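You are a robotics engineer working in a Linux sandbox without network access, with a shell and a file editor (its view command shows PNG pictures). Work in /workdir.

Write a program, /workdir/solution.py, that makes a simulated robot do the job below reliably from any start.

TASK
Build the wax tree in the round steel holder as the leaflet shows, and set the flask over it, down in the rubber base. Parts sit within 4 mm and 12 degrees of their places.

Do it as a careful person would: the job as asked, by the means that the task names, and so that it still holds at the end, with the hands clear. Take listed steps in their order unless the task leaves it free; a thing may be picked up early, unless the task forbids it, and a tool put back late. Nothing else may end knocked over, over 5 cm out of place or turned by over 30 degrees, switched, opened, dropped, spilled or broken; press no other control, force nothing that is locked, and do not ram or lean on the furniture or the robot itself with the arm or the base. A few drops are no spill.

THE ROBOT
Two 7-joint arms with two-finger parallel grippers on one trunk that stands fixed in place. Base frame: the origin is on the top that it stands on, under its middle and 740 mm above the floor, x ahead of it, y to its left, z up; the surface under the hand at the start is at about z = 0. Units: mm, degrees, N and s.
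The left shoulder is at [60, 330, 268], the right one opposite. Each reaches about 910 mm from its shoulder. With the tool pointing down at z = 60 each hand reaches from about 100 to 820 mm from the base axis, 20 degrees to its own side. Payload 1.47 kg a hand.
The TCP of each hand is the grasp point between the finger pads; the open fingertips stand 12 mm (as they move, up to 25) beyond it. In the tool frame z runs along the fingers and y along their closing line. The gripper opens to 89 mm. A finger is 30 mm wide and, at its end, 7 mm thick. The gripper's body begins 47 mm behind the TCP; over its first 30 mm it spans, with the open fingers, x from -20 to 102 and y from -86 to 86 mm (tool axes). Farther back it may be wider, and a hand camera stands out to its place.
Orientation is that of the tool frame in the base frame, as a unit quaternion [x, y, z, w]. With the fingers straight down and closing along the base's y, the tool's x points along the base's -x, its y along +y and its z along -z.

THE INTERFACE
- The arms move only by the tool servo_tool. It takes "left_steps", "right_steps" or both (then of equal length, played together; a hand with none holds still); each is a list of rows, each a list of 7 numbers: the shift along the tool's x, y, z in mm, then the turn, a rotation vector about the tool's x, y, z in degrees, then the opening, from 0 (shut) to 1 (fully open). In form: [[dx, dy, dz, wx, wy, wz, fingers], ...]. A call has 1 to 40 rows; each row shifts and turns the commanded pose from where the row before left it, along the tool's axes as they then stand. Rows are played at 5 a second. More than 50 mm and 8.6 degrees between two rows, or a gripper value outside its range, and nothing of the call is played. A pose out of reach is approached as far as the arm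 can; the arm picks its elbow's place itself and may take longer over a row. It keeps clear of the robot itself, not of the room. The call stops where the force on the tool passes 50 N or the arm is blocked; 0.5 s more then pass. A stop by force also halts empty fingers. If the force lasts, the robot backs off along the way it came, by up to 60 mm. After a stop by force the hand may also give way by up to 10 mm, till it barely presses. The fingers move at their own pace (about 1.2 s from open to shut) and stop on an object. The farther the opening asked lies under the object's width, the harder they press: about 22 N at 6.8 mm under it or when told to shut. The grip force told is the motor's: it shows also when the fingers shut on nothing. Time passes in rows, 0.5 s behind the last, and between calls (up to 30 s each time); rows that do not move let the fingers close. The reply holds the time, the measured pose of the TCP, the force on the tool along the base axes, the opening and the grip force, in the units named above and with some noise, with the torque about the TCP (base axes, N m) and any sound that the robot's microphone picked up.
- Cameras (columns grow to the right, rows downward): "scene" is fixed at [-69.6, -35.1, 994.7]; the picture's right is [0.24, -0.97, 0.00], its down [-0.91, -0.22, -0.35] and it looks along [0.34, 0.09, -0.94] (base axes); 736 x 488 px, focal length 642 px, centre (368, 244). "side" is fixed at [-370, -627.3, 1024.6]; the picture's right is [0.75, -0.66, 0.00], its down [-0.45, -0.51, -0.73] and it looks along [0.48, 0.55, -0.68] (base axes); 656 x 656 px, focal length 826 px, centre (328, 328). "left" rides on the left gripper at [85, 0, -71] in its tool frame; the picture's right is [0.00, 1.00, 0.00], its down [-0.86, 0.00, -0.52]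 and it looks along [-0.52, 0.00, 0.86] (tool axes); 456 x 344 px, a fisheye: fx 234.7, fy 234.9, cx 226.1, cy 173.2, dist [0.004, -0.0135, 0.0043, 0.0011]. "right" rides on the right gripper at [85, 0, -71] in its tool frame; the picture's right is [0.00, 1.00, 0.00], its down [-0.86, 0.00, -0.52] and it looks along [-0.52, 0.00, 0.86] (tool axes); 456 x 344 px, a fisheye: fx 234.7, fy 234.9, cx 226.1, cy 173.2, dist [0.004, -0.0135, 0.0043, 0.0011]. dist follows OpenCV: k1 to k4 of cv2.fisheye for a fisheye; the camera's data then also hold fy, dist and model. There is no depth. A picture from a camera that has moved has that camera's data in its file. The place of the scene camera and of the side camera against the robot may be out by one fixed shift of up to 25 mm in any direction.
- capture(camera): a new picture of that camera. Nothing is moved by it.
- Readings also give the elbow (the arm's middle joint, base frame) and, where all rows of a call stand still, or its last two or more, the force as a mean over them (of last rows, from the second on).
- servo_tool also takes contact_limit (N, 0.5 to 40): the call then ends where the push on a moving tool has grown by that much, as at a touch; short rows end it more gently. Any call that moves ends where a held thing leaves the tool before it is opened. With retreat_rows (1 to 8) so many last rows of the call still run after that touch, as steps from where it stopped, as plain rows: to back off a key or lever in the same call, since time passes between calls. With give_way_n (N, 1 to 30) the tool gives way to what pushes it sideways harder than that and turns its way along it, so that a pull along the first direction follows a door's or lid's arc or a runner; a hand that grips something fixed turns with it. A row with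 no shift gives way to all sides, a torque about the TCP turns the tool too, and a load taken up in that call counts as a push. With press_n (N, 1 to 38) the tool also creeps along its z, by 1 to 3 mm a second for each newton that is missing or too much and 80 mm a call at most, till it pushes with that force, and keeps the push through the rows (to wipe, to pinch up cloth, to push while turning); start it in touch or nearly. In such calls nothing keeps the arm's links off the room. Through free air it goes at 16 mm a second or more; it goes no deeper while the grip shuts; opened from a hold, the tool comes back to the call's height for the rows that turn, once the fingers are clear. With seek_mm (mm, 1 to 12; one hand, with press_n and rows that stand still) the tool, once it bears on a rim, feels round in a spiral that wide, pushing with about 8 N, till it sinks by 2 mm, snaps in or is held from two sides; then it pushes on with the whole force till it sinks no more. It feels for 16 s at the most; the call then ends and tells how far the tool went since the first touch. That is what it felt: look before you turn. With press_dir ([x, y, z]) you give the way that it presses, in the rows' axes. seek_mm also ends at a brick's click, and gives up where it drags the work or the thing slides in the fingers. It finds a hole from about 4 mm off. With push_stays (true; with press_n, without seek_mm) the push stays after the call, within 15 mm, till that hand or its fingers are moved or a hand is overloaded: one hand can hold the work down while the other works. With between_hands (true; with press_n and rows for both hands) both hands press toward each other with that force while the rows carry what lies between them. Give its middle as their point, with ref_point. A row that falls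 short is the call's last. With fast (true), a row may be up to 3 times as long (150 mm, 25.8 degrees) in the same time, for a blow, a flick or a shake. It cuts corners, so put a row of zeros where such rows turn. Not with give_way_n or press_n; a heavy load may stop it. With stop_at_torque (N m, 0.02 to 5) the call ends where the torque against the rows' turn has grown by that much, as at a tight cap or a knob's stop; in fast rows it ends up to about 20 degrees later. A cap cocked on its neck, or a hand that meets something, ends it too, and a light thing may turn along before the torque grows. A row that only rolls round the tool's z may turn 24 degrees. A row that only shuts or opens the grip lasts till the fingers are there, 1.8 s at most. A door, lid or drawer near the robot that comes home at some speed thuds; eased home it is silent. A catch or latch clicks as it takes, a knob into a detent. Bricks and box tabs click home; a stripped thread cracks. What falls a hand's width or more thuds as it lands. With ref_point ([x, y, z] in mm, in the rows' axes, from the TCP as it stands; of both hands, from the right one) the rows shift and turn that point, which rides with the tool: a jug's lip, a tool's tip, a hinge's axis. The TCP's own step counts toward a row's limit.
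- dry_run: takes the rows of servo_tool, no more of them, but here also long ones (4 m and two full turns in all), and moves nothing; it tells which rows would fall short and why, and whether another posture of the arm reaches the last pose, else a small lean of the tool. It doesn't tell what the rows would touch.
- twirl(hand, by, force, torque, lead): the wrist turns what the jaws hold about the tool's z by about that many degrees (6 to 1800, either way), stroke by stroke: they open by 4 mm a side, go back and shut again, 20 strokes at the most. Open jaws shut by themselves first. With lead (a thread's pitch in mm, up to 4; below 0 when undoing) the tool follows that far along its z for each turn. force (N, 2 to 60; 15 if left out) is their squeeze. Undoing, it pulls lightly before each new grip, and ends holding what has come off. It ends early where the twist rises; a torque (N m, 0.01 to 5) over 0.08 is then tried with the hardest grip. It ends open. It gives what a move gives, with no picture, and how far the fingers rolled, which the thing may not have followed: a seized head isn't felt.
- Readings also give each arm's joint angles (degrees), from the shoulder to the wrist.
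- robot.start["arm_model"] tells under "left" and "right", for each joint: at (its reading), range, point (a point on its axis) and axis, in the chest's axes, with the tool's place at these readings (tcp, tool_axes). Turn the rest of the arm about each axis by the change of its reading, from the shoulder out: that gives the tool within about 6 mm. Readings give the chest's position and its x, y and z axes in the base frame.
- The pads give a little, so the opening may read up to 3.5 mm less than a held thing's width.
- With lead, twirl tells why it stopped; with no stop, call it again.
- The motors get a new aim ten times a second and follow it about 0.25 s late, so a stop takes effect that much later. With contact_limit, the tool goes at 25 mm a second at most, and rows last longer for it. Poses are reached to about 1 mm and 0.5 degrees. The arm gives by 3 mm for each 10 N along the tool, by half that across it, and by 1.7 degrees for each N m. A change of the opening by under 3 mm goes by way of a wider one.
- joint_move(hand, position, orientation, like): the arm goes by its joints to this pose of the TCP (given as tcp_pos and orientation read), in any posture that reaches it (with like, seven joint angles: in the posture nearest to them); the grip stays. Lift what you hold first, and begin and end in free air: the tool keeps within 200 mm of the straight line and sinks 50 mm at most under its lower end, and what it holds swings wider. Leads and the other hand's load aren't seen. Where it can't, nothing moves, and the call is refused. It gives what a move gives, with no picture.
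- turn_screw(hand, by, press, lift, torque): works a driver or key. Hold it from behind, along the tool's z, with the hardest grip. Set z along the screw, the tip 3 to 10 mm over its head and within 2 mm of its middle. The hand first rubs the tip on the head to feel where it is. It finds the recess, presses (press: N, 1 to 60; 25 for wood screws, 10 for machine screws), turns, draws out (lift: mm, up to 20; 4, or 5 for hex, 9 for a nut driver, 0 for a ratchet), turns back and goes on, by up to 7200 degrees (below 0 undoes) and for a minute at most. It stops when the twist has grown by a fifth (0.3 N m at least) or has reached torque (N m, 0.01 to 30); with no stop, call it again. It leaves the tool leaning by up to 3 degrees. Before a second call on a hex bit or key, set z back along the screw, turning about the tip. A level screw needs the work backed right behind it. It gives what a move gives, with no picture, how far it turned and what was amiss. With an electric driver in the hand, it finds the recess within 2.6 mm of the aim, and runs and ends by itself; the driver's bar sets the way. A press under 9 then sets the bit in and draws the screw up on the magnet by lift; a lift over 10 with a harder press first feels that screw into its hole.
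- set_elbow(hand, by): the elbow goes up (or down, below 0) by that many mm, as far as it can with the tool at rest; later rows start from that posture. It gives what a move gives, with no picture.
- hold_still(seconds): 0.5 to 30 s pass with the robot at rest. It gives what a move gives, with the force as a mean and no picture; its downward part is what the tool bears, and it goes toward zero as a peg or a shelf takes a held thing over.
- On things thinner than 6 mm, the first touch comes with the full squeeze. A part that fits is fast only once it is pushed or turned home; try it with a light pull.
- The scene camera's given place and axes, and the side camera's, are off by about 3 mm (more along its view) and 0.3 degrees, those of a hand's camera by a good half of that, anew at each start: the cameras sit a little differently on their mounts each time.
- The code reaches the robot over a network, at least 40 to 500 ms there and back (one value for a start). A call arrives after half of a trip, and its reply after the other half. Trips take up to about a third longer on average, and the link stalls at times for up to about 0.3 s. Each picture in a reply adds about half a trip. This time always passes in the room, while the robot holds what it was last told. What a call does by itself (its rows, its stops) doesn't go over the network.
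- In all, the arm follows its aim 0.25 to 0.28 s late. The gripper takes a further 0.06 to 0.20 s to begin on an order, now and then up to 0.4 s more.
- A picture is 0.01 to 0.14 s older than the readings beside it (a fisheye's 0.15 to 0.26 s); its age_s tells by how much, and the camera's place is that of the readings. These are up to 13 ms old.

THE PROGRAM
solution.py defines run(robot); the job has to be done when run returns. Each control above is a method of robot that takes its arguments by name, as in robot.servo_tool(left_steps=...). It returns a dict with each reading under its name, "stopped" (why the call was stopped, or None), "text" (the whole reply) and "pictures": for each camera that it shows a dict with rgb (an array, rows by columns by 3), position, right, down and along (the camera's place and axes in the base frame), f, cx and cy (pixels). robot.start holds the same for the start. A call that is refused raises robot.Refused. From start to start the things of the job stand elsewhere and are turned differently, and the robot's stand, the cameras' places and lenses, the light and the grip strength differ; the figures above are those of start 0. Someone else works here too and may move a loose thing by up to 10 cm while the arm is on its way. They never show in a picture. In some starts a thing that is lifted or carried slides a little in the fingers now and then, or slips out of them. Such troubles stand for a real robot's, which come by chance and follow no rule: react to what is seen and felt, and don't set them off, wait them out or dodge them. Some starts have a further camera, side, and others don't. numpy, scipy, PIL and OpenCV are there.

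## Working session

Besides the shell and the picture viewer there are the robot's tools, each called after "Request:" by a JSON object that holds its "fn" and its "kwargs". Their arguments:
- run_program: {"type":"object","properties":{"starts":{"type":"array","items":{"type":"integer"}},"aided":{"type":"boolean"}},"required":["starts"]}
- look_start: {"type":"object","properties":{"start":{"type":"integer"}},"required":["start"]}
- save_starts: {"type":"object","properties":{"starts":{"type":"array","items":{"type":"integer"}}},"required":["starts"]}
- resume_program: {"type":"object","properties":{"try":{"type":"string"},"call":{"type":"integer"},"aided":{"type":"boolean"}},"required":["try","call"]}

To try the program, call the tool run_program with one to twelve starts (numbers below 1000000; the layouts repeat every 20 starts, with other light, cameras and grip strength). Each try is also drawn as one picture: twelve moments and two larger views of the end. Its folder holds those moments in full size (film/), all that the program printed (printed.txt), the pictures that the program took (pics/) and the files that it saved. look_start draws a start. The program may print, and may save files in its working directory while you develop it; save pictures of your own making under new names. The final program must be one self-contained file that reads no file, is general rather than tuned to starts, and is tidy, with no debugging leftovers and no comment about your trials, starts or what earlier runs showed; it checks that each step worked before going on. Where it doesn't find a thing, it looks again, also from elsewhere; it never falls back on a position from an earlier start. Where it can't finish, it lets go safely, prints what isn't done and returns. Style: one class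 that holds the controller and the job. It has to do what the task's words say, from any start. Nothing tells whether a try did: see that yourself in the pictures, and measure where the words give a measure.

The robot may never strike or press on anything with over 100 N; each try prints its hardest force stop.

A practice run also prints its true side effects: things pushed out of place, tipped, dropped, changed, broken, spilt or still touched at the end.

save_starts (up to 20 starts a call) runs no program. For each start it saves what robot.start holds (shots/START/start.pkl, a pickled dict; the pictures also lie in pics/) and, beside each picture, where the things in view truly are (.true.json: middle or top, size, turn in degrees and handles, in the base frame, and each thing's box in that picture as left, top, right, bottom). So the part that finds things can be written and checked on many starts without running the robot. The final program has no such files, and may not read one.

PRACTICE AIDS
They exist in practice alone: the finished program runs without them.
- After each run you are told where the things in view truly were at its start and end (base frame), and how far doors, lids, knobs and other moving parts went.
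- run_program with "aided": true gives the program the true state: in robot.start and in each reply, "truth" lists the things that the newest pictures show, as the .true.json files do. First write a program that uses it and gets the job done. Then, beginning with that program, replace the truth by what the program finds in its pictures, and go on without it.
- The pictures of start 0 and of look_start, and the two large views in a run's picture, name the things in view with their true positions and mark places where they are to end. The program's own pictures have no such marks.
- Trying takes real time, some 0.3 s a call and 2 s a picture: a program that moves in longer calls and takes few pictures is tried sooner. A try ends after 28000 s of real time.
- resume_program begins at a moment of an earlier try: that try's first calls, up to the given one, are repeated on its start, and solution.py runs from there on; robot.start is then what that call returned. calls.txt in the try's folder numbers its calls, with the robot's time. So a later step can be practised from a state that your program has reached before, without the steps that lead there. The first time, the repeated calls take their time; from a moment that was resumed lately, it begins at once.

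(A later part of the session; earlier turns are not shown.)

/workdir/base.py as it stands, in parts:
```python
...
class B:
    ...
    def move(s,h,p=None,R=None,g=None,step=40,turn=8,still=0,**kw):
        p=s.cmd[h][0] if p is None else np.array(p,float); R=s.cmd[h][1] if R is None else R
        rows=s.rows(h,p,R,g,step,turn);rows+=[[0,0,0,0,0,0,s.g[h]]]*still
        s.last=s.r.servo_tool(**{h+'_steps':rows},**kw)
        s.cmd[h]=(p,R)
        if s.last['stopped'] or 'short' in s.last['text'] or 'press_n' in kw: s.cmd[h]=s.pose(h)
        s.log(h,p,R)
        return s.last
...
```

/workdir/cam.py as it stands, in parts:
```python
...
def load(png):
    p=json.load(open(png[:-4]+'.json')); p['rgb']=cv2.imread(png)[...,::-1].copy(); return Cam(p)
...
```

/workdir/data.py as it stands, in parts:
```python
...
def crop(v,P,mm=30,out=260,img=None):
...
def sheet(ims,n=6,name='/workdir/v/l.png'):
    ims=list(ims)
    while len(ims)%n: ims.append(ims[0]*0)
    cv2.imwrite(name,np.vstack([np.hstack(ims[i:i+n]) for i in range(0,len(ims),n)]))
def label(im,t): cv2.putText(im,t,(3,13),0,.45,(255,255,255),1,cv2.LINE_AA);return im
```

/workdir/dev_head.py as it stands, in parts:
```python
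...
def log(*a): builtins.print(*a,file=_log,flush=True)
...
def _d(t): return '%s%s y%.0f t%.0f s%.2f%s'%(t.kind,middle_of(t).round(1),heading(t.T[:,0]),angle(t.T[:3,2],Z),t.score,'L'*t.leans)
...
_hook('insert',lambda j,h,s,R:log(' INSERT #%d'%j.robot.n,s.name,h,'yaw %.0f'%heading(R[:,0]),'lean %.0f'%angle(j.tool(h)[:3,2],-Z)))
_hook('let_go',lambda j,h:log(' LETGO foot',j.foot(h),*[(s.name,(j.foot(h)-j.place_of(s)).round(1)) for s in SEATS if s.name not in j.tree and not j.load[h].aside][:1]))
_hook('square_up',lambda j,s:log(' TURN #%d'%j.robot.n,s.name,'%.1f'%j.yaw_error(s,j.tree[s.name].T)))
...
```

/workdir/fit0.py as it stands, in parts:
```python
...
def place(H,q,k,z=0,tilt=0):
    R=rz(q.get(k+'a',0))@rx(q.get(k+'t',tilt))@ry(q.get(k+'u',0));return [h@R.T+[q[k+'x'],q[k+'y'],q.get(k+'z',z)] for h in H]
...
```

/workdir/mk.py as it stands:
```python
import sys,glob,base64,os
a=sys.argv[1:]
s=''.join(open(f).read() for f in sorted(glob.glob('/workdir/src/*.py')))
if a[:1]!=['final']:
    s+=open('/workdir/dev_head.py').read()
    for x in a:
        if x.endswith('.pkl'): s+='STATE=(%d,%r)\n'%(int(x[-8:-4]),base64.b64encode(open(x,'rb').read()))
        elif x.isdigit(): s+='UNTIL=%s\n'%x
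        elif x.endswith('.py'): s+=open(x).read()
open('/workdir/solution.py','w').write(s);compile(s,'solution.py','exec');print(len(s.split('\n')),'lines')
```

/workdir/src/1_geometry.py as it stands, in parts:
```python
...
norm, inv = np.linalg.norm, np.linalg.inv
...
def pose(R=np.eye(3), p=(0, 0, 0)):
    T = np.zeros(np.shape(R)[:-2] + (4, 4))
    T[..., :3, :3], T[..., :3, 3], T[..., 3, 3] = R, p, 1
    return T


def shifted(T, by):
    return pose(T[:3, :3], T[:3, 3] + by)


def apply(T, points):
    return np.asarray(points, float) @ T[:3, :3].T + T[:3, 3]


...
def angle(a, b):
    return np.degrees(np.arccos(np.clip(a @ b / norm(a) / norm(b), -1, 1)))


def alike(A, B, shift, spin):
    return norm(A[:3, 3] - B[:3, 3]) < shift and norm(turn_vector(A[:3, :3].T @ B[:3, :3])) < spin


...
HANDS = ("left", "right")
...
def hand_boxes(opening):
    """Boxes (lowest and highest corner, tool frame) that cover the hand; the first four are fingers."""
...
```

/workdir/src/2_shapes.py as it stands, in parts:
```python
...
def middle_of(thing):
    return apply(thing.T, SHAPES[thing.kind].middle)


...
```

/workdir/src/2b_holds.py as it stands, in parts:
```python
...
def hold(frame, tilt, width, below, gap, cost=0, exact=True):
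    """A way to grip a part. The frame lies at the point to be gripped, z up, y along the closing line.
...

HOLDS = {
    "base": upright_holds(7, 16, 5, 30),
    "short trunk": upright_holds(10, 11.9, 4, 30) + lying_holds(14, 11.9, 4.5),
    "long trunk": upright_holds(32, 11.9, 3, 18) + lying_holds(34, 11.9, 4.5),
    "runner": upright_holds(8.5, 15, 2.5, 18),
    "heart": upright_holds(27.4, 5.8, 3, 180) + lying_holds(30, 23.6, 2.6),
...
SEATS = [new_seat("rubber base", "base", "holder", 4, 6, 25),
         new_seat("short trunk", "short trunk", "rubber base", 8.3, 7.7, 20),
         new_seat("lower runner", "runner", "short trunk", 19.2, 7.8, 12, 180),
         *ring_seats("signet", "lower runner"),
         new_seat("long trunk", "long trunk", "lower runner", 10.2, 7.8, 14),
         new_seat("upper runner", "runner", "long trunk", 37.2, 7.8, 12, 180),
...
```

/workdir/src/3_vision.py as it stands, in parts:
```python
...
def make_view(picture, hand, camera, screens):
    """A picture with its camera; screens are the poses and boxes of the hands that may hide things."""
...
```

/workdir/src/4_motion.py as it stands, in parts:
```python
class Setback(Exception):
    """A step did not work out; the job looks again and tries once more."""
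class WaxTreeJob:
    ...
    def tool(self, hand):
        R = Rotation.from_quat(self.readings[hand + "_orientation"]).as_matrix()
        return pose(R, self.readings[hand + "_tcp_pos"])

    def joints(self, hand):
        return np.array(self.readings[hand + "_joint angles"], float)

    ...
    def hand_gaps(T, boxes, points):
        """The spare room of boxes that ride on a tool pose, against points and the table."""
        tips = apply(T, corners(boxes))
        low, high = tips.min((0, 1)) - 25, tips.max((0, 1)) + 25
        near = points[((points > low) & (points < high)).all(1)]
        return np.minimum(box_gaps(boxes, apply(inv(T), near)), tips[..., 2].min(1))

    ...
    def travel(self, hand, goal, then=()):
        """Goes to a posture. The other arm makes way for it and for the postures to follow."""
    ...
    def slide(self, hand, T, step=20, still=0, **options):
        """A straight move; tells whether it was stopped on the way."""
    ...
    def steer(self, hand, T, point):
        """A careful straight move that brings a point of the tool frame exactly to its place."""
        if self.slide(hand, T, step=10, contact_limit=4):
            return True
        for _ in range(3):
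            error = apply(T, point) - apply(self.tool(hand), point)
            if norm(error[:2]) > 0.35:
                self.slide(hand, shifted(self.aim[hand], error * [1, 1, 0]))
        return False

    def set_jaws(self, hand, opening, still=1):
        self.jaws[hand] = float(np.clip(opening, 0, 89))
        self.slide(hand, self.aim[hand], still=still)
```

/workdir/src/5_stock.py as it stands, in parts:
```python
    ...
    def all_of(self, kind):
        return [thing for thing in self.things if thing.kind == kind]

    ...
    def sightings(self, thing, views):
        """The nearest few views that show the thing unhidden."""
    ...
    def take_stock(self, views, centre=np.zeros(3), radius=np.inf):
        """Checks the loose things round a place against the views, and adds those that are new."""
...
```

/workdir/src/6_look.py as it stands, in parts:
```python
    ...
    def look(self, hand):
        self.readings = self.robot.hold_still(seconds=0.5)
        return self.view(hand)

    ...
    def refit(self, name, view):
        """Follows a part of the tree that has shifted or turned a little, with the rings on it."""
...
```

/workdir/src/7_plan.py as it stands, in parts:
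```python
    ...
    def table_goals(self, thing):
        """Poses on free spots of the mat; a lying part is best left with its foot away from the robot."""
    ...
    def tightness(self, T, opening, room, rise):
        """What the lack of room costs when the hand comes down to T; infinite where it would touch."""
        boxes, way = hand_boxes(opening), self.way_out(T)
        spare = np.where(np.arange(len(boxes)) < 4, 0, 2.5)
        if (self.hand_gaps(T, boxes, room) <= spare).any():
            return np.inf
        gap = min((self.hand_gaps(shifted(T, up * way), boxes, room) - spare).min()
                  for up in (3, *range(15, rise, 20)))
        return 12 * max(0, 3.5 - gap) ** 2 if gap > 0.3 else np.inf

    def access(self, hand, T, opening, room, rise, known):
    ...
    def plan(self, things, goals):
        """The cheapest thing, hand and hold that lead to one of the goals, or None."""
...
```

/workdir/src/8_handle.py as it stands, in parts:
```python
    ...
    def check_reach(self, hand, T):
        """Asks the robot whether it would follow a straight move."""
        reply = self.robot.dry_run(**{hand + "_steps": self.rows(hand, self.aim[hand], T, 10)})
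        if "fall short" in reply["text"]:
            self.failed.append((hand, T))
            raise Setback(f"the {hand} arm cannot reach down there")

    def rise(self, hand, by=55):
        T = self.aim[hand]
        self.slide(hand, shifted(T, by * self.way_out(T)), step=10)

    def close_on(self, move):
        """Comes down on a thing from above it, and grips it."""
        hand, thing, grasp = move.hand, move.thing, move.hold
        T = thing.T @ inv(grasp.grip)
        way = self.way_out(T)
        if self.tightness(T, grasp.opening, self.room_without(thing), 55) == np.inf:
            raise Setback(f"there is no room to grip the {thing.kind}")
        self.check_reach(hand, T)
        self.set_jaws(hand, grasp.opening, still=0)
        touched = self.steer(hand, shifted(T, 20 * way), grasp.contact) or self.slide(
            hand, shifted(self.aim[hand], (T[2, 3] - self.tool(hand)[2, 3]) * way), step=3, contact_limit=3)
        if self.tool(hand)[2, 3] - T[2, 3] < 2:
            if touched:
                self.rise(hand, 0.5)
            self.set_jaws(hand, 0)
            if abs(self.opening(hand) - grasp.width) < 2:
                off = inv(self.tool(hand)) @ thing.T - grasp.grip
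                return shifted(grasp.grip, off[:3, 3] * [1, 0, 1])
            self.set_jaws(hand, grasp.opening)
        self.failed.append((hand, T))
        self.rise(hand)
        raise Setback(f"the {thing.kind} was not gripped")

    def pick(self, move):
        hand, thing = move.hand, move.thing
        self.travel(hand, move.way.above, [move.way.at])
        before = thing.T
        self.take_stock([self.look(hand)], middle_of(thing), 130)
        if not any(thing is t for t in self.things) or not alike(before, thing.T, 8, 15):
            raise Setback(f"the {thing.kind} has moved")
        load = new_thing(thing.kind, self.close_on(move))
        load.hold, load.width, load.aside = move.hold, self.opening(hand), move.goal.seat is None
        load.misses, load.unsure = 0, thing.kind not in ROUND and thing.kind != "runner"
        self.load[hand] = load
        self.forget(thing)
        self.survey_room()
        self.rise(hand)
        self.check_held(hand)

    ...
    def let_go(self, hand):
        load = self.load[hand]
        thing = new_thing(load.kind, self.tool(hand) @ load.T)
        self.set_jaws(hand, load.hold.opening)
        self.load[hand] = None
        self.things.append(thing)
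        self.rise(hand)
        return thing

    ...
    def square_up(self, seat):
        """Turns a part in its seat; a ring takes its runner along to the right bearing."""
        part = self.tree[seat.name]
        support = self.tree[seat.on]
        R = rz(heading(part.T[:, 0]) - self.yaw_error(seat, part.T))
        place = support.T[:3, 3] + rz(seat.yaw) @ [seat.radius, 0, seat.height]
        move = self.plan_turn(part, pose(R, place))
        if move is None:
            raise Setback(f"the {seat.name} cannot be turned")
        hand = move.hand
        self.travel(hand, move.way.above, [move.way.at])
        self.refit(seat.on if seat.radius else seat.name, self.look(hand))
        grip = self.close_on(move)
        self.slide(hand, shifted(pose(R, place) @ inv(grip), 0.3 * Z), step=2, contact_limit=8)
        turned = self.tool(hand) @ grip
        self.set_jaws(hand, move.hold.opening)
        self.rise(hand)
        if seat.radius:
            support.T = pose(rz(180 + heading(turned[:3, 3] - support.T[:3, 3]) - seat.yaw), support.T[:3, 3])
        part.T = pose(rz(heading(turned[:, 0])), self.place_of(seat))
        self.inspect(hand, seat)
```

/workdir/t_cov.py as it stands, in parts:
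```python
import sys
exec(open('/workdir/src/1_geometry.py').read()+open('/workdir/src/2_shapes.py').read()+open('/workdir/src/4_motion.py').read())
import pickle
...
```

```bash
cd /workdir; grep -v "capture" runs/011_start0/log.txt | awk '/SURVEY/{f=1} f' | cut -c1-170 | tail -n +20; grep CALIB runs/011*/log.txt | sed 's/array//g'
```

```text
  signet[327.7 250.4   4.2] y28 t85 s0.95
  signet[299.7  63.9   4.2] y-20 t85 s0.92
== rubber base #69 109s
PICK #69 right heart[320.  -87.2  26. ] y112 t0 s0.98 tilt 0 cost 18 exact aside
   #70 112s joint r [320.5 -87.3 111.8] F [ 0.  -0.4  1. ] w 89.2 [ 59 -11 -16 150  -5  41 115]  
   #74 117s servo r [319.5 -87.5 111.7] F [-1.1 -0.5 -0.2] w 12.1 L  
   #75 119s servo r [319.8 -87.3  77.2] F [ 0.4 -0.4  0.3] w 12.1 L4  
   #76 120s servo r [319.7 -87.3  77.4] F [-0.6 -0.2 -0.3] w 12.1 L  
   #77 121s servo r [319.3 -86.3  77.2] F [-1.1  0.9  0.8] w 12.1 L  
   #78 122s servo r [319.7 -87.4  77.1] F [0.5 0.  0.2] w 12.1 L  
   #79 124s servo r [319.6 -87.1  56.2] F [-0.3  0.2 -0.8] w 12.1 L3  
   #80 126s servo r [319.7 -87.   56.4] F [-0.2  0.2  0.3] w 6.2 L  
   #81 128s servo r [319.9 -87.5 111.6] F [ 0.2  0.9 -0.5] w 6.2 L  
 got w 6.2 (5.8) heart[319.7 -86.9  26. ] y112 t0 s0.98
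   #82 130s joint r [ 189.6 -120.6  107.2] F [-0.1 -0.4  0.2] w 6.2 [ 60 -36  -2 170  -2  46 150]  
   #84 132s servo r [ 190.5 -120.3   63.4] F [-0.3  0.9 -0.1] w 6.2 L3  
   #85 135s servo r [ 190.5 -119.6   52.6] F [ 0.1 -0.3  0.6] w 6.2 L2.5 TOUCH 
 LETGO foot [ 190.4 -119.6    0.2]
   #86 137s servo r [ 190.8 -120.5   52.6] F [ 0.1 -0.5  0. ] w 12.1 L  
   #87 139s servo r [ 190.4 -120.2  107.3] F [0.1 0.3 0.2] w 12.1 L  
PICK #89 left signet[379.1 -59.6   8.2] y16 t85 s0.97 tilt 41 cost 28 wall aside
   #90 148s joint l [380.3 -67.2  88.7] F [ 1.2 -0.4 -0.8] w 88.5 [ 40  53  10  64   4 103  13]  
   #94 153s servo l [380.4 -67.2  88.7] F [-0.4  0.4  0.3] w 7.5 L  
   #95 155s servo l [381.2 -70.9  54.2] F [0.4 0.2 0. ] w 7.5 L4  
   #96 156s servo l [379.7 -70.   54. ] F [-0.3  1.   0.6] w 7.5 L  
   #97 157s servo l [381.  -69.7  54.4] F [-0.9  0.   0.1] w 7.5 L  
   #98 158s servo l [379.9 -70.1  54.1] F [-0.3 -0.4  0.8] w 7.5 L  
   #99 160s servo l [379.  -71.3  33.1] F [-0.2 -0.2  0.3] w 7.5 L3  
   #100 162s servo l [379.  -71.3  33.4] F [-0.1 -0.1  0.6] w 0.0 L  
   #101 163s servo l [379.  -71.3  33.3] F [0.1 0.2 0.6] w 8.2 L  
   #102 165s servo l [381.3 -68.4  88.2] F [ 0.5 -0.1 -0.1] w 8.2 L  
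SETBACK #102 rubber base the signet was not gripped
PICK #103 right signet[380.2 -60.4   8.2] y18 t85 s0.95 tilt 49 cost 46 wall aside
   #104 172s joint l [424.4 176.8 439.9] F [0.  0.4 0.6] w 8.2 [  3 -12  -1 100  33 100 -15]  
   #105 174s joint r [370.  -61.1  87.6] F [-0.3 -0.5 -0.7] w 12.1 [ 63  11  -1 137 -60  60 138]  
   #109 178s servo r [369.7 -61.3  87.6] F [ 0.9  0.1 -0.9] w 7.8 L  
   #110 180s servo r [369.2 -62.6  52.8] F [-0.2  0.5 -0.8] w 7.8 L4  
   #111 181s servo r [367.5 -62.3  53.1] F [-1.1  0.6  0.3] w 7.8 L  
   #112 182s servo r [368.7 -62.4  53.1] F [-0.2 -0.5 -0.7] w 7.8 L  
   #113 184s servo r [368.1 -64.6  32.8] F [-0.2  0.1  0.3] w 7.8 L3  
   #114 186s servo r [368.  -64.7  32.8] F [0.5 0.2 1.1] w 0.1 L  
   #115 187s servo r [368.  -64.7  32.8] F [-0.4  0.8 -0.5] w 7.8 L  
   #116 189s servo r [369.5 -62.4  87.6] F [-0.1 -0.9  0.2] w 7.8 L  
SETBACK #116 rubber base the signet was not gripped
PICK #117 right signet[380.2 -60.4   8.2] y18 t85 s0.95 tilt 41 cost 39 wall aside
   #118 196s joint r [ 463.4 -196.3  300.7] F [ 0.7 -0.4 -0.3] w 7.8 [ 13  -5  12 110 -12  83  83]  
   #119 198s joint r [381.5 -68.3  88.7] F [-0.6 -0.1  0.3] w 7.8 [-19  28  45 120  15  66  52]  
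 -lost #121 signet[380.1 -59.7   8.2] y16 t85 s0.00
 +new #121 signet[337.8 -86.1   8.2] y6 t85 s0.94
SETBACK #121 rubber base the signet has moved
PICK #122 right signet[337.8 -86.1   8.2] y6 t85 s0.94 tilt 40 cost 36 exact aside
   #123 206s joint r [328.5 -88.1 181.2] F [-1.5  0.2  0.3] w 7.8 [ 12  10  29 114   0  89  10]  
   #124 208s joint r [336.4 -81.5  88.6] F [-0.6  0.4  0.4] w 7.8 [ 54  18   2 122 -26  75 -25]  
   #128 212s servo r [336.9 -81.6  88.8] F [ 0.1  0.4 -0.7] w 28.9 L  
   #129 214s servo r [336.  -81.4  53.2] F [-0.8  0.4  0.3] w 28.9 L4  
   #130 215s servo r [337.8 -80.8  53.5] F [-0.7  0.7  0.1] w 28.9 L  
   #131 216s servo r [337.2 -82.   53.4] F [ 0.7  0.1 -0.1] w 28.9 L  
   #132 217s servo r [337.3 -81.8  54.5] F [-0.2  0.1  0.3] w 28.9 L  
   #133 219s servo r [336.1 -82.7  33.4] F [-1.4  0.   0.3] w 28.9 L3  
   #134 221s servo r [336.1 -82.7  33.6] F [-0.4  0.   0.2] w 22.9 L  
   #135 223s servo r [336.8 -82.1  88.3] F [-0.3  0.4 -0.4] w 22.9 L  
 got w 22.9 (23.2) signet[337.6 -86.3   8.2] y7 t85 s0.89
   #136 224s joint r [ 274.4 -177.4  214.7] F [-0.1  0.   0.7] w 22.9 [ 35  -8   5 128  -4  96  -9]  
   #137 226s joint r [ 208.6 -210.2   84.4] F [ 0.  -0.9  0.7] w 22.9 [ 16  -7   7 153  16  72  12]  
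   #139 229s servo r [ 208.4 -210.6   41.5] F [ 0.2  0.6 -0.2] w 22.9 L3  
   #140 231s servo r [ 208.8 -209.3   29.5] F [0.4 0.  0.8] w 22.9 L2.5 TOUCH 
 LETGO foot [ 232.  -209.4    1.8]
   #141 233s servo r [ 209.  -210.6   29.5] F [ 0.1  0.5 -0.3] w 28.8 L  
   #142 235s servo r [ 207.8 -210.5   84.7] F [-0.2 -0.4 -0.2] w 28.8 L  
PICK #144 right base[ 403.9 -262.7   10. ] y-1 t0 s0.73 tilt 0 cost 16 exact 
   #145 239s joint r [ 308.2 -235.5  120.6] F [ 0.4 -0.3  0.3] w 28.8 [ 14 -15   2 150   7  64  28]  
   #146 241s joint r [ 403.6 -263.    87. ] F [ 0.6  0.  -0.1] w 28.8 [  9  -8   2 152   1  36  41]  
   #150 244s servo r [ 403.9 -263.2   87.4] F [ 0.4  0.  -0.6] w 26.1 L  
   #151 246s servo r [ 403.2 -259.8   52.2] F [ 0.9 -0.1  0.5] w 26.1 L4  
   #152 248s servo r [ 403.3 -259.7   52.5] F [-0.6 -0.1  0.9] w 26.1 L  
   #153 250s servo r [ 404.  -259.7   32.3] F [0.8 0.2 0.4] w 26.1 L3  
   #154 251s servo r [ 404.  -259.8   32.5] F [ 0.2 -0.6 -0.2] w 16.1 L  
   #155 253s servo r [ 403.7 -259.2   86.3] F [0.3 0.3 0.6] w 16.1 L  
 got w 16.1 (16.0) base[ 403.3 -259.5   10. ] y-1 t0 s0.98
   #156 255s joint r [ 384.5 -161.1  139.1] F [-0.4  0.  -1.7] w 16.1 [ 29 -13  -2 146   0  46  58]  
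   #157 256s joint r [337.4 -70.2  91.3] F [-0.7  0.2 -0.6] w 16.1 [ 46  -4  -3 146   0  37  73]  
 INSERT #157 rubber base right yaw 0 lean 0
 GAUGE #159 1 base moved 0.27 agree 0.83 dfoot [0. 0. 0.] drot [0. 0. 0.]
   #161 261s servo r [337.3 -70.9  46. ] F [-0.3 -0.3 -1.1] w 16.1 L4  
   #162 262s servo r [337.2 -71.   46.1] F [-0.2  0.4 -1.1] w 16.1 L  
   #163 263s servo r [338.1 -69.4  45.7] F [ 0.1  0.7 -1.1] w 16.1 L  
   #164 264s servo r [338.6 -70.7  45.7] F [-0.2  0.9 -1.4] w 16.1 L  
   #165 267s servo r [337.9 -70.7  36.5] F [-0.6 -0.9 -0.5] w 16.1 L3 TOUCH 
CRASH Traceback (most recent call last):
  File "solution.py", line 1655, in run
    try: j.work()
         ~~~~~~^^
  File "solution.py", line 1568, in work
    self.fill(seat)
    ~~~~~~~~~^^^^^^
  File "solution.py", line 1614, in g
    r=f(j,*a,**k)
  File "solution.py", line 1557, in fill
    if self.advance(seat):
       ~~~~~~~~~~~~^^^^^^
  File "solution.py", line 1621, in _advance
    try: return _adv(j,seat)
                ~~~~^^^^^^^^
  File "solution.py", line 1534, in advance
    self.deliver(holding[0], seat)
    ~~~~~~~~~~~~^^^^^^^^^^^^^^^^^^
  File "solution.py", line 1428, in deliver
    self.insert(hand, seat, goal.T[:3, :3])
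    ~~~~~~~~~~~^^^^^^^^^^^^^^^^^^^^^^^^^^^^
  File "solution.py", line 1614, in g
    r=f(j,*a,**k)
  File "solution.py", line 1460, in insert
    self.tree[seat.name] = part = self.let_go(hand)
                                  ~~~~~~~~~~~^^^^^^
  File "solution.py", line 1613, in g
    c=before(j,*a) if before else None
      ~~~~~~^^^^^^
  File "solution.py", line 1633, in <lambda>
    _hook('let_go',lambda j,h:log(' LETGO foot',j.foot(h),*[(s.name,(j.foot(h)-j.place_of(s)).round(1)) for s in SEATS if s.name not in j.tree and not j.load[h].aside][:1
                                                                               ~~~~~~~~~~^^^
  File "solution.py", line 1224, in place_of
    return apply(self.tree[seat.on].T, offset)
                 ~~~~~~~~~^^^^^^^^^
KeyError: 'rubber base'

END 267s #165 cpu 31
runs/011_start0/log.txt:CALIB [('left', ([1.3, 0.1, 0.9]), ([-0.6,  0. ,  0.1])), ('right', ([ 0.1, -1.8, -2.1]), ([-0.4, -0. ,  0.1]))] [337. -70.   0.]
runs/011_start1/log.txt:CALIB [('left', ([-0.3, -1.6,  3.4]), ([-0.2, -0. ,  0.1])), ('right', ([-0.7,  0.5,  2.4]), ([-0.1, -0.2,  0.1]))] [337. -70.   0.]
runs/011_start14/log.txt:CALIB [('left', ([ 0.2, -2.3,  1.3]), ([-0.3,  0.1, -0. ])), ('right', ([-0.1, -1.2,  1.5]), ([-0.2,  0.2, -0.2]))] [337.  -69.9   0. ]
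runs/011_start17/log.txt:CALIB [('left', ([ 0.3, -1.7,  0.7]), ([-0.2,  0.2, -0.1])), ('right', ([-0.3,  0.1, -0.1]), ([-0. ,  0.1,  0.1]))] [337.  -69.9   0. ]
```

```bash
cd /workdir; python - <<'EOF'
p='dev_head.py';s=open(p).read()
s=s.replace("for s in SEATS if s.name not in j.tree and not j.load[h].aside][:1]","for s in [s for s in SEATS if s.name not in j.tree][:1] if not j.load[h].aside]")
open(p,'w').write(s)
EOF
cat > ex.py <<'EOF'
def work(j):
    r=j.robot;thing=min(j.all_of('signet'),key=lambda t:norm(middle_of(t)-j.holder))
    m=j.plan([thing],j.table_goals(thing));h=m.hand
    j.travel(h,m.way.above);j.set_jaws(h,8)
    T0=j.aim[h];D=[]
    def mv(tag,d,**k):
        j.slide(h,shifted(j.aim[h],d),**k);D.append((tag,j.aim[h][:3,3].copy(),j.tool(h),j.joints(h)))
    for k in range(12): mv('z1.5',-1.5*Z)
    for k in range(12): mv('z.3',-.3*Z)
    for k in range(12): mv('z1.5c',1.5*Z,contact_limit=3)
    for k in range(12): mv('x.5',.5*X*(-1)**k)
    for k in range(12): mv('z10',10*Z*(-1)**k,step=1.5,contact_limit=3)
    for k in range(6): mv('z10s',10*Z*(-1)**k,step=5,still=8)
    for k in range(8): mv('z.1',.1*Z)
    pickle.dump(D,open('D.pkl','wb'))
    j.take_stock([j.look(h)],middle_of(thing),60);T=thing.T@inv(m.hold.grip)
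    log(_d(thing),T[:3,3],apply(T,m.hold.contact))
    j.slide(h,shifted(T,15*Z));j.look(h);j.slide(h,shifted(T,-2*Z),step=1.5,contact_limit=2);j.look(h);j.set_jaws(h,0);log(j.readings['text']);j.look(h);j.rise(h);j.look(h)
WaxTreeJob.work=work
EOF
ls runs/011_start0/state*; python mk.py runs/011_start0/state0089.pkl ex.py; sed -n 86,91p runs/011_start0/calls.txt
```

```text
runs/011_start0/state0069.pkl
runs/011_start0/state0081.pkl
runs/011_start0/state0089.pkl
runs/011_start0/state0103.pkl
runs/011_start0/state0117.pkl
runs/011_start0/state0122.pkl
runs/011_start0/state0135.pkl
runs/011_start0/state0144.pkl
runs/011_start0/state0155.pkl
1678 lines
86 136.8 s servo_tool
87 138.7 s servo_tool
88 140.0 s hold_still
89 140.3 s capture
90 147.9 s joint_move
91 149.2 s hold_still
```

Request:
{"fn": "resume_program", "kwargs": {"try": "011_start0", "call": 89, "aided": true}}

```text
start 0: the program ran to its end; ended at 262 s after 90 calls; force stops 0; side effects: none; picture: runs/012_start0/film.png
truly, at the start (base frame, mm): rubber sprue base middle [404.0, -260.0, 10.0], turned -164.0 degrees; short wax trunk middle [214.0, -45.0, 14.0], turned -148.0 degrees; wax runner middle [462.0, -31.0, 9.0], turned 81.0 degrees; green signet pattern middle [168.0, 325.0, 4.0], turned 110.0 degrees; green signet pattern middle [354.0, 339.0, 4.0], turned -20.0 degrees; green signet pattern middle [322.0, 253.0, 4.0], turned 27.0 degrees; green signet pattern middle [377.0, -53.0, 8.0], turned 16.0 degrees; green signet pattern middle [302.0, 71.0, 4.0], turned -19.0 degrees; long wax trunk middle [255.0, -149.0, 23.0], turned -2.0 degrees; wax runner middle [273.0, -306.0, 9.0], turned 119.0 degrees; blue band pattern middle [231.0, 224.0, 25.0], turned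 -6.0 degrees; blue band pattern middle [227.0, 185.0, 25.0], turned -6.0 degrees; blue band pattern middle [223.0, 145.0, 25.0], turned -6.0 degrees; blue band pattern middle [218.0, 105.0, 25.0], turned -6.0 degrees; blue band pattern middle [214.0, 65.0, 25.0], turned -6.0 degrees; purple heart pattern middle [320.0, -87.0, 22.0], turned 112.0 degrees
truly, at the end (base frame, mm): rubber sprue base middle [404.0, -260.0, 10.0], turned -164.0 degrees; short wax trunk middle [214.0, -45.0, 14.0], turned -148.0 degrees; wax runner middle [462.0, -31.0, 9.0], turned 81.0 degrees; green signet pattern middle [168.0, 325.0, 4.0], turned 110.0 degrees; green signet pattern middle [354.0, 339.0, 4.0], turned -20.0 degrees; green signet pattern middle [322.0, 253.0, 4.0], turned 27.0 degrees; green signet pattern middle [337.0, -79.0, 8.0], turned 7.0 degrees; green signet pattern middle [302.0, 71.0, 4.0], turned -19.0 degrees; long wax trunk middle [255.0, -149.0, 23.0], turned -2.0 degrees; wax runner middle [273.0, -306.0, 9.0], turned 119.0 degrees; blue band pattern middle [231.0, 224.0, 25.0], turned -6.0 degrees; blue band pattern middle [227.0, 185.0, 25.0], turned -6.0 degrees; blue band pattern middle [223.0, 145.0, 25.0], turned -6.0 degrees; blue band pattern middle [218.0, 105.0, 25.0], turned -6.0 degrees; blue band pattern middle [214.0, 65.0, 25.0], turned -6.0 degrees; purple heart pattern middle [190.0, -120.0, 18.0], turned 90.0 degrees
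```

```bash
cd /workdir; python - <<'EOF'
import pickle,numpy as np
np.set_printoptions(precision=1,suppress=True,linewidth=200)
D=pickle.load(open('runs/012_start0/D.pkl','rb'))
import itertools
for tag,g in itertools.groupby(D,key=lambda d:d[0]):
    E=np.array([d[2][:3,3]-d[1] for d in g]);print(tag);print(E.T)
EOF
tail -32 runs/012_start0/log.txt | grep -v "^left_\|^right_\|chest" | cut -c1-200
```

```text
z1.5
[[-0.  -0.1 -0.2  0.2 -0.  -0.1 -0.  -0.  -0.1 -0.1 -0.5 -0.2]
 [-0.4 -0.5 -0.5 -0.5 -0.5 -0.5 -0.5 -0.5 -0.5 -0.7  0.5  0.4]
 [ 0.5 -0.2 -0.8 -0.1  0.3 -0.6  0.4 -0.3  0.1  0.4  0.3  0.9]]
z.3
[[ 0.9  0.8  0.7  0.7  0.7  0.7  0.8  0.8  0.8  0.8  0.8  1.1]
 [ 0.6  0.5  0.6  0.6  0.6  0.6  0.7  0.7  0.7  0.7  0.6 -0.4]
 [ 0.2  0.6 -0.2  0.2  0.4  0.7 -0.   0.4  0.7  1.   0.1  0.7]]
z1.5c
[[ 0.9  0.9  1.   1.   1.   0.5  0.7  0.5  0.6  0.8  0.7  0.3]
 [-0.5 -0.5 -0.4 -0.4 -0.4  0.6 -0.5 -0.5 -0.3 -0.5 -0.1 -0.2]
 [-0.1  0.6 -0.2  0.3  0.9  0.1 -0.3  0.3  0.5  0.6  1.4  0.7]]
x.5
[[-0.2  0.3 -0.1  0.3 -0.2  0.3 -0.2  0.3 -0.1  0.7  0.2  0.7]
 [-0.2 -0.2 -0.2 -0.2 -0.1 -0.1 -0.1 -0.1 -0.7 -0.6 -0.6 -0.6]
 [ 0.6  0.6  0.7  0.5  0.5  0.5  0.5  0.5  0.3  0.6  0.6  0.6]]
z10
[[ 0.5  0.6  0.2 -0.3  0.3  0.3  0.8  0.3  0.7  0.2  0.6  0.7]
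 [-0.4 -0.6  0.  -0.5 -1.3 -0.9 -0.7  1.  -1.1 -0.2 -0.6 -0.4]
 [ 0.4 -0.  -0.3  0.3 -0.6 -0.   0.7 -0.   0.2  0.1  0.4  0.1]]
z10s
[[ 0.7  0.5  0.2  0.3  0.3  0.6]
 [-0.4 -0.5 -0.3 -0.6  0.1  0. ]
 [ 0.1  0.4 -0.   0.3  0.5 -0.4]]
z.1
[[ 0.6  0.5  0.5  0.5  0.5  0.5 -0.6 -0.2]
 [-1.2 -1.1 -1.1 -1.1 -1.1 -1.1 -0.3 -0.5]
 [ 0.4  0.1 -0.  -0.1 -0.2 -0.3  0.3 -0.2]]
signet[380.4 -57.6   8.2] y15 t85 s0.04 [379.6 -68.2  34.1] [374.3 -66.3   8.8]
   #168 248s servo l [380.7 -69.5  49.5] F [ 0.3 -0.4 -0.4] w 7.3 L  
   #170 capture left
   #171 253s servo l [379.8 -68.1  33.2] F [-0.6  0.4  1.1] w 7.3 L2 TOUCH 
   #173 capture left
   #174 256s servo l [379.7 -68.1  33.1] F [ 0.2  0.  -0.2] w 0.0 L  
time_s: 256.5
left joints allow a turn about the tool's z of: [210.0, -180.0]
   #176 capture left
   #177 260s servo l [381.3 -65.4  87.5] F [0.2 0.3 0.4] w 0.0 L  
   #179 capture left
END 262s #179 cpu 7
```

```bash
cd /workdir; cat > ex.py <<'EOF'
def work(j):
    r=j.robot;W=[h for h in HOLDS['signet'] if not h.exact]
    thing=min(j.all_of('signet'),key=lambda t:norm(middle_of(t)-[322,253,0]))
    for k,(ang,low) in enumerate(((90,0),(50,0),(130,0),(90,-2),(50,-2))):
        HOLDS['signet']=[h for h in W if abs(angle(apply(inv(h.grip),h.contact)-27*Z,Z)-ang)<5]
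        m=j.plan([thing],j.table_goals(thing));h=m.hand
        j.travel(h,m.way.above);j.set_jaws(h,9)
        j.take_stock([j.look(h)],middle_of(thing),60);T=thing.T@inv(m.hold.grip)
        log('TRY',ang,low,_d(thing),T[:3,3],apply(T,m.hold.contact))
        j.slide(h,shifted(T,15*Z));j.slide(h,shifted(T,low*Z),step=1.5,contact_limit=2);j.look(h);T=j.tool(h);j.set_jaws(h,0);log(j.readings[h+'_gripper_force']);j.look(h);j.rise(h,30);j.look(h)
        j.slide(h,shifted(T,1*Z),step=3,contact_limit=3);j.set_jaws(h,9);j.rise(h);j.take_stock([j.look(h)],middle_of(thing),60)
        thing=min(j.all_of('signet'),key=lambda t:norm(middle_of(t)-[322,253,0]))
WaxTreeJob.work=work
EOF
python mk.py runs/011_start0/state0089.pkl ex.py
```

```text
1672 lines
```

Request:
{"fn": "resume_program", "kwargs": {"try": "011_start0", "call": 89}}

```text
start 0: the program ran to its end; ended at 204 s after 39 calls; force stops 0; side effects: none; picture: runs/013_start0/film.png
truly, at the start (base frame, mm): rubber sprue base middle [404.0, -260.0, 10.0], turned -164.0 degrees; short wax trunk middle [214.0, -45.0, 14.0], turned -148.0 degrees; wax runner middle [462.0, -31.0, 9.0], turned 81.0 degrees; green signet pattern middle [168.0, 325.0, 4.0], turned 110.0 degrees; green signet pattern middle [354.0, 339.0, 4.0], turned -20.0 degrees; green signet pattern middle [322.0, 253.0, 4.0], turned 27.0 degrees; green signet pattern middle [377.0, -53.0, 8.0], turned 16.0 degrees; green signet pattern middle [302.0, 71.0, 4.0], turned -19.0 degrees; long wax trunk middle [255.0, -149.0, 23.0], turned -2.0 degrees; wax runner middle [273.0, -306.0, 9.0], turned 119.0 degrees; blue band pattern middle [231.0, 224.0, 25.0], turned -6.0 degrees; blue band pattern middle [227.0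, 185.0, 25.0], turned -6.0 degrees; blue band pattern middle [223.0, 145.0, 25.0], turned -6.0 degrees; blue band pattern middle [218.0, 105.0, 25.0], turned -6.0 degrees; blue band pattern middle [214.0, 65.0, 25.0], turned -6.0 degrees; purple heart pattern middle [320.0, -87.0, 22.0], turned 112.0 degrees
truly, at the end (base frame, mm): short wax trunk middle [214.0, -45.0, 14.0], turned -148.0 degrees; green signet pattern middle [168.0, 325.0, 4.0], turned 110.0 degrees; green signet pattern middle [354.0, 339.0, 4.0], turned -20.0 degrees; green signet pattern middle [283.0, 313.0, 4.0], turned 26.0 degrees; green signet pattern middle [377.0, -53.0, 8.0], turned 16.0 degrees; green signet pattern middle [302.0, 71.0, 4.0], turned -19.0 degrees; long wax trunk middle [255.0, -149.0, 23.0], turned -2.0 degrees; wax runner middle [273.0, -306.0, 9.0], turned 119.0 degrees; blue band pattern middle [231.0, 224.0, 25.0], turned -6.0 degrees; blue band pattern middle [227.0, 185.0, 25.0], turned -6.0 degrees; blue band pattern middle [223.0, 145.0, 25.0], turned -6.0 degrees; blue band pattern middle [218.0, 105.0, 25.0], turned -6.0 degrees; blue band pattern middle [214.0, 65.0, 25.0], turned -6.0 degrees; purple heart pattern middle [190.0, -120.0, 18.0], turned 90.0 degrees; perforated steel flask middle [459.0, 309.0, 65.0], turned 45.0 degrees; sprue board middle [392.0, 95.0, 7.0], turned -90.0 degrees
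CRASH
```

```bash
cd /workdir; cut -c1-170 runs/013_start0/log.txt | grep -v capture | head -40
```

```text
   #90 142s joint l [339.4 250.7  84.5] F [ 0.6  0.3 -0.3] w 88.5 [ 90  15 -60 137  -9  70 151]  
   #91 145s servo l [339.4 250.9  84.4] F [ 0.  -0.6  0.1] w 9.3 L  
TRY 90 0 signet[327.7 250.4   4.2] y28 t85 s0.95 [339.4 251.1  29.6] [337.  255.4   4.2]
   #94 148s servo l [340.1 251.5  45. ] F [ 0.2 -0.4  0.5] w 9.3 L  
   #95 151s servo l [340.2 250.7  29.7] F [-1.  -0.1  0.5] w 9.3 L2  
   #98 154s servo l [340.2 250.7  29.7] F [-0.2  0.5  0.7] w 0.0 L  
16.3
   #101 157s servo l [339.3 250.9  59.3] F [-0.1  0.   0.8] w 0.0 L  
   #104 162s servo l [341.2 249.9  30.6] F [0.1 0.2 0. ] w 0.0 L3  
   #105 163s servo l [341.3 249.8  30.7] F [-0.1  0.2  0. ] w 8.2 L  
   #106 165s servo l [340.4 250.6  86.1] F [-0.1 -0.2 -0.1] w 8.2 L  
   #109 176s joint l [424.6 176.6 440.3] F [ 0.7  0.2 -1.4] w 8.2 [  0 -12   2 100  33 100 -15]  
   #110 180s joint r [332.7 244.   84.7] F [ 0.7 -0.6  0.2] w 11.9 [ 48  33   8 118 -46 -14  22]  
   #111 182s servo r [332.5 244.   84.9] F [0.7 0.4 0.6] w 8.9 L  
TRY 50 0 signet[327.7 250.4   4.2] y28 t85 s0.95 [335.6 243.2  30.1] [338.1 248.2   4.8]
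   #114 185s servo r [335.9 243.8  45.3] F [ 0.5 -0.5  0.5] w 8.9 L  
   #115 188s servo r [335.1 242.8  31.4] F [0.1 0.3 0.1] w 8.9 L2  
   #118 191s servo r [335.2 243.1  30.1] F [-0.1 -0.3 -0.2] w 0.0 L  
18.2
   #121 194s servo r [333.9 243.   60. ] F [-1.3 -0.4 -0.5] w 0.0 L  
   #124 199s servo r [335.  243.   30.6] F [-0.4 -0.3 -1.3] w 0.0 L3  
   #125 200s servo r [335.1 242.9  29.9] F [-0.3  0.6 -0.2] w 8.0 L  
   #126 202s servo r [331.8 243.4  86.2] F [ 0.4  0.6 -0.5] w 8.0 L  
CRASH Traceback (most recent call last):
  File "solution.py", line 1655, in run
    try: j.work()
         ~~~~~~^^
  File "solution.py", line 1664, in work
    m=j.plan([thing],j.table_goals(thing));h=m.hand
                                             ^^^^^^
AttributeError: 'NoneType' object has no attribute 'hand'

END 204s #128 cpu 12
```

```bash
cd /workdir; cat > data.py.add <<'EOF'
exec(open('/workdir/src/2b_holds.py').read())
def cap(run,n):
    o=pickle.load(open('/workdir/runs/%s/cap%04d.pkl'%(run,n),'rb'));e=o['extra'];r=e['readings'];(h,p),=o['pictures'].items()
    tool={k:pose(Rotation.from_quat(r[k+'_orientation']).as_matrix(),r[k+'_tcp_pos']) for k in HANDS}
    v=make_view(p,h,tool[h]@e['mount'][h],[(tool[k],hand_boxes(r[k+'_gripper_width'])[:9 if k==h else None]) for k in HANDS]);v.rgb=p['rgb'];v.tool=tool;v.state=SimpleNamespace(**e);v.truth=o['truth'];v.n=n
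    return v
EOF
cat data.py.add >> data.py; rm data.py.add; cat > t13.py <<'EOF'
exec(open('/workdir/data.py').read())
ims=[]
for n in (97,100,103,117,120,123):
    v=cap('013_start0',n);ims.append(label(crop(v,apply(v.tool[v.hand],[0,0,22]),32,330)[0],str(n)))
sheet(ims,3)
EOF
python t13.py
```

```text
(no output)
```

View /workdir/v/l.png

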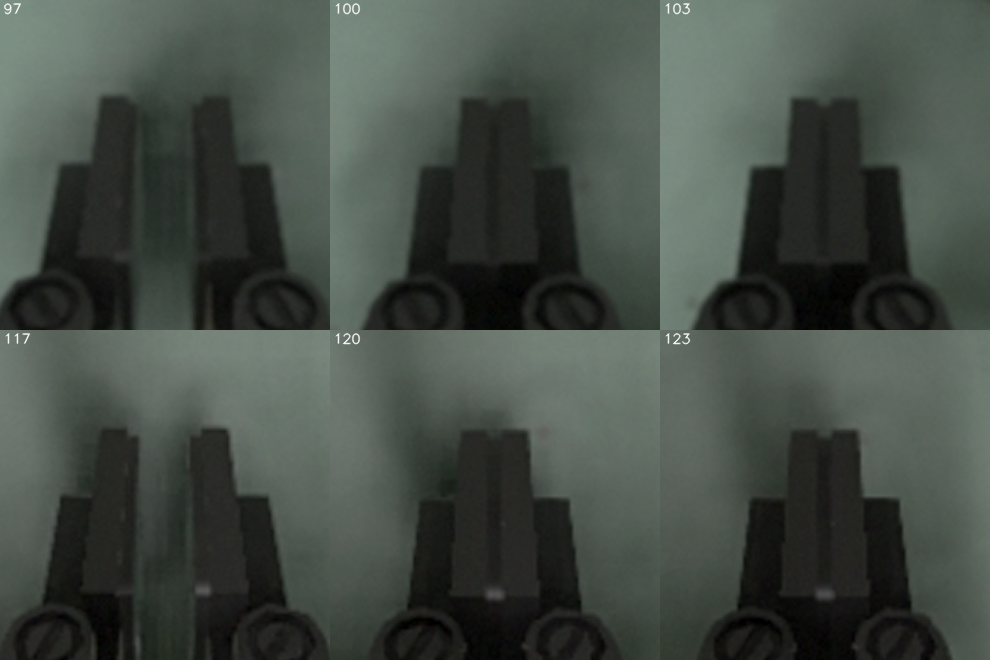

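```bash
cd /workdir; python - <<'EOF'
def sub(p,a,b,n=1):
    s=open('src/'+p).read();assert s.count(a)>=1,(p,a);open('src/'+p,'w').write(s.replace(a,b))
sub('4_motion.py','''        for _ in range(3):
            error = apply(T, point) - apply(self.tool(hand), point)
            if norm(error[:2]) > 0.35:
                self.slide(hand, shifted(self.aim[hand], error * [1, 1, 0]))
''','''        for _ in range(3):
            error = apply(T, point) - apply(self.tool(hand), point)
            if norm(error[:2]) > 0.6:
                self.slide(hand, shifted(self.aim[hand], error * [0.5, 0.5, 0]))
''')
sub('4_motion.py','A careful straight move that brings a point of the tool frame exactly to its place.','A careful straight move, corrected for where a point of the tool frame has come to be.')
sub('2b_holds.py','HOLDS = {','''# The opening of an empty hand that hovers over its work: wide enough to look between the fingers.
LOOKING = 50
HOLDS = {''')
sub('7_plan.py','''        gap = min((self.hand_gaps(shifted(T, up * way), boxes, room) - spare).min()
                  for up in (3, *range(15, rise, 20)))
''','''        gap = min((self.hand_gaps(shifted(T, up * way), boxes, room) - spare).min()
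                  for up in (3, *range(15, rise, 20)))
        gap = min(gap, self.hand_gaps(shifted(T, rise * way), hand_boxes(LOOKING), room).min() - 4)
''')
sub('8_handle.py','''        self.travel(hand, move.way.above, [move.way.at])
        before = thing.T
        self.take_stock([self.look(hand)], middle_of(thing), 130)
        if not any(thing is t for t in self.things) or not alike(before, thing.T, 8, 15):
''','''        before, view = thing.T, self.hover(move)
        self.take_stock([view], middle_of(thing), 130)
        if not self.sightings(thing, [view]):
            self.failed.append((hand, thing.T @ inv(move.hold.grip)))
            raise Setback(f"the {thing.kind} is hidden from the hand")
        if not any(thing is t for t in self.things) or not alike(before, thing.T, 8, 15):
''')
sub('8_handle.py','''    def pick(self, move):''','''    def hover(self, move):
        """Brings the empty hand over a thing, and looks."""
        if self.jaws[move.hand] != LOOKING:
            self.set_jaws(move.hand, LOOKING, still=0)
        self.travel(move.hand, move.way.above, [move.way.at])
        return self.look(move.hand)

    def withdraw(self, hand, grasp, by=55):
        self.set_jaws(hand, grasp.opening)
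        self.rise(hand, by)
        self.set_jaws(hand, LOOKING, still=0)

    def pick(self, move):''')
sub('8_handle.py','''            self.set_jaws(hand, grasp.opening)
        self.failed.append((hand, T))
        self.rise(hand)
''','''        self.failed.append((hand, T))
        self.withdraw(hand, grasp)
''')
sub('8_handle.py','''        self.set_jaws(hand, load.hold.opening)
        self.load[hand] = None
        self.things.append(thing)
        self.rise(hand)
''','''        self.load[hand] = None
        self.things.append(thing)
        self.withdraw(hand, load.hold)
''')
sub('8_handle.py','''        self.travel(hand, move.way.above, [move.way.at])
        self.refit(seat.on if seat.radius else seat.name, self.look(hand))
''','''        self.refit(seat.on if seat.radius else seat.name, self.hover(move))
''')
sub('8_handle.py','''        self.set_jaws(hand, move.hold.opening)
        self.rise(hand)
''','''        self.withdraw(hand, move.hold)
''')
EOF
cat > sub.py <<'EOF'
def sub(p,a,b):
    s=open('/workdir/src/'+p).read();assert s.count(a)==1,(p,s.count(a),a);open('/workdir/src/'+p,'w').write(s.replace(a,b))
EOF
python mk.py
```

```text
1671 lines
```

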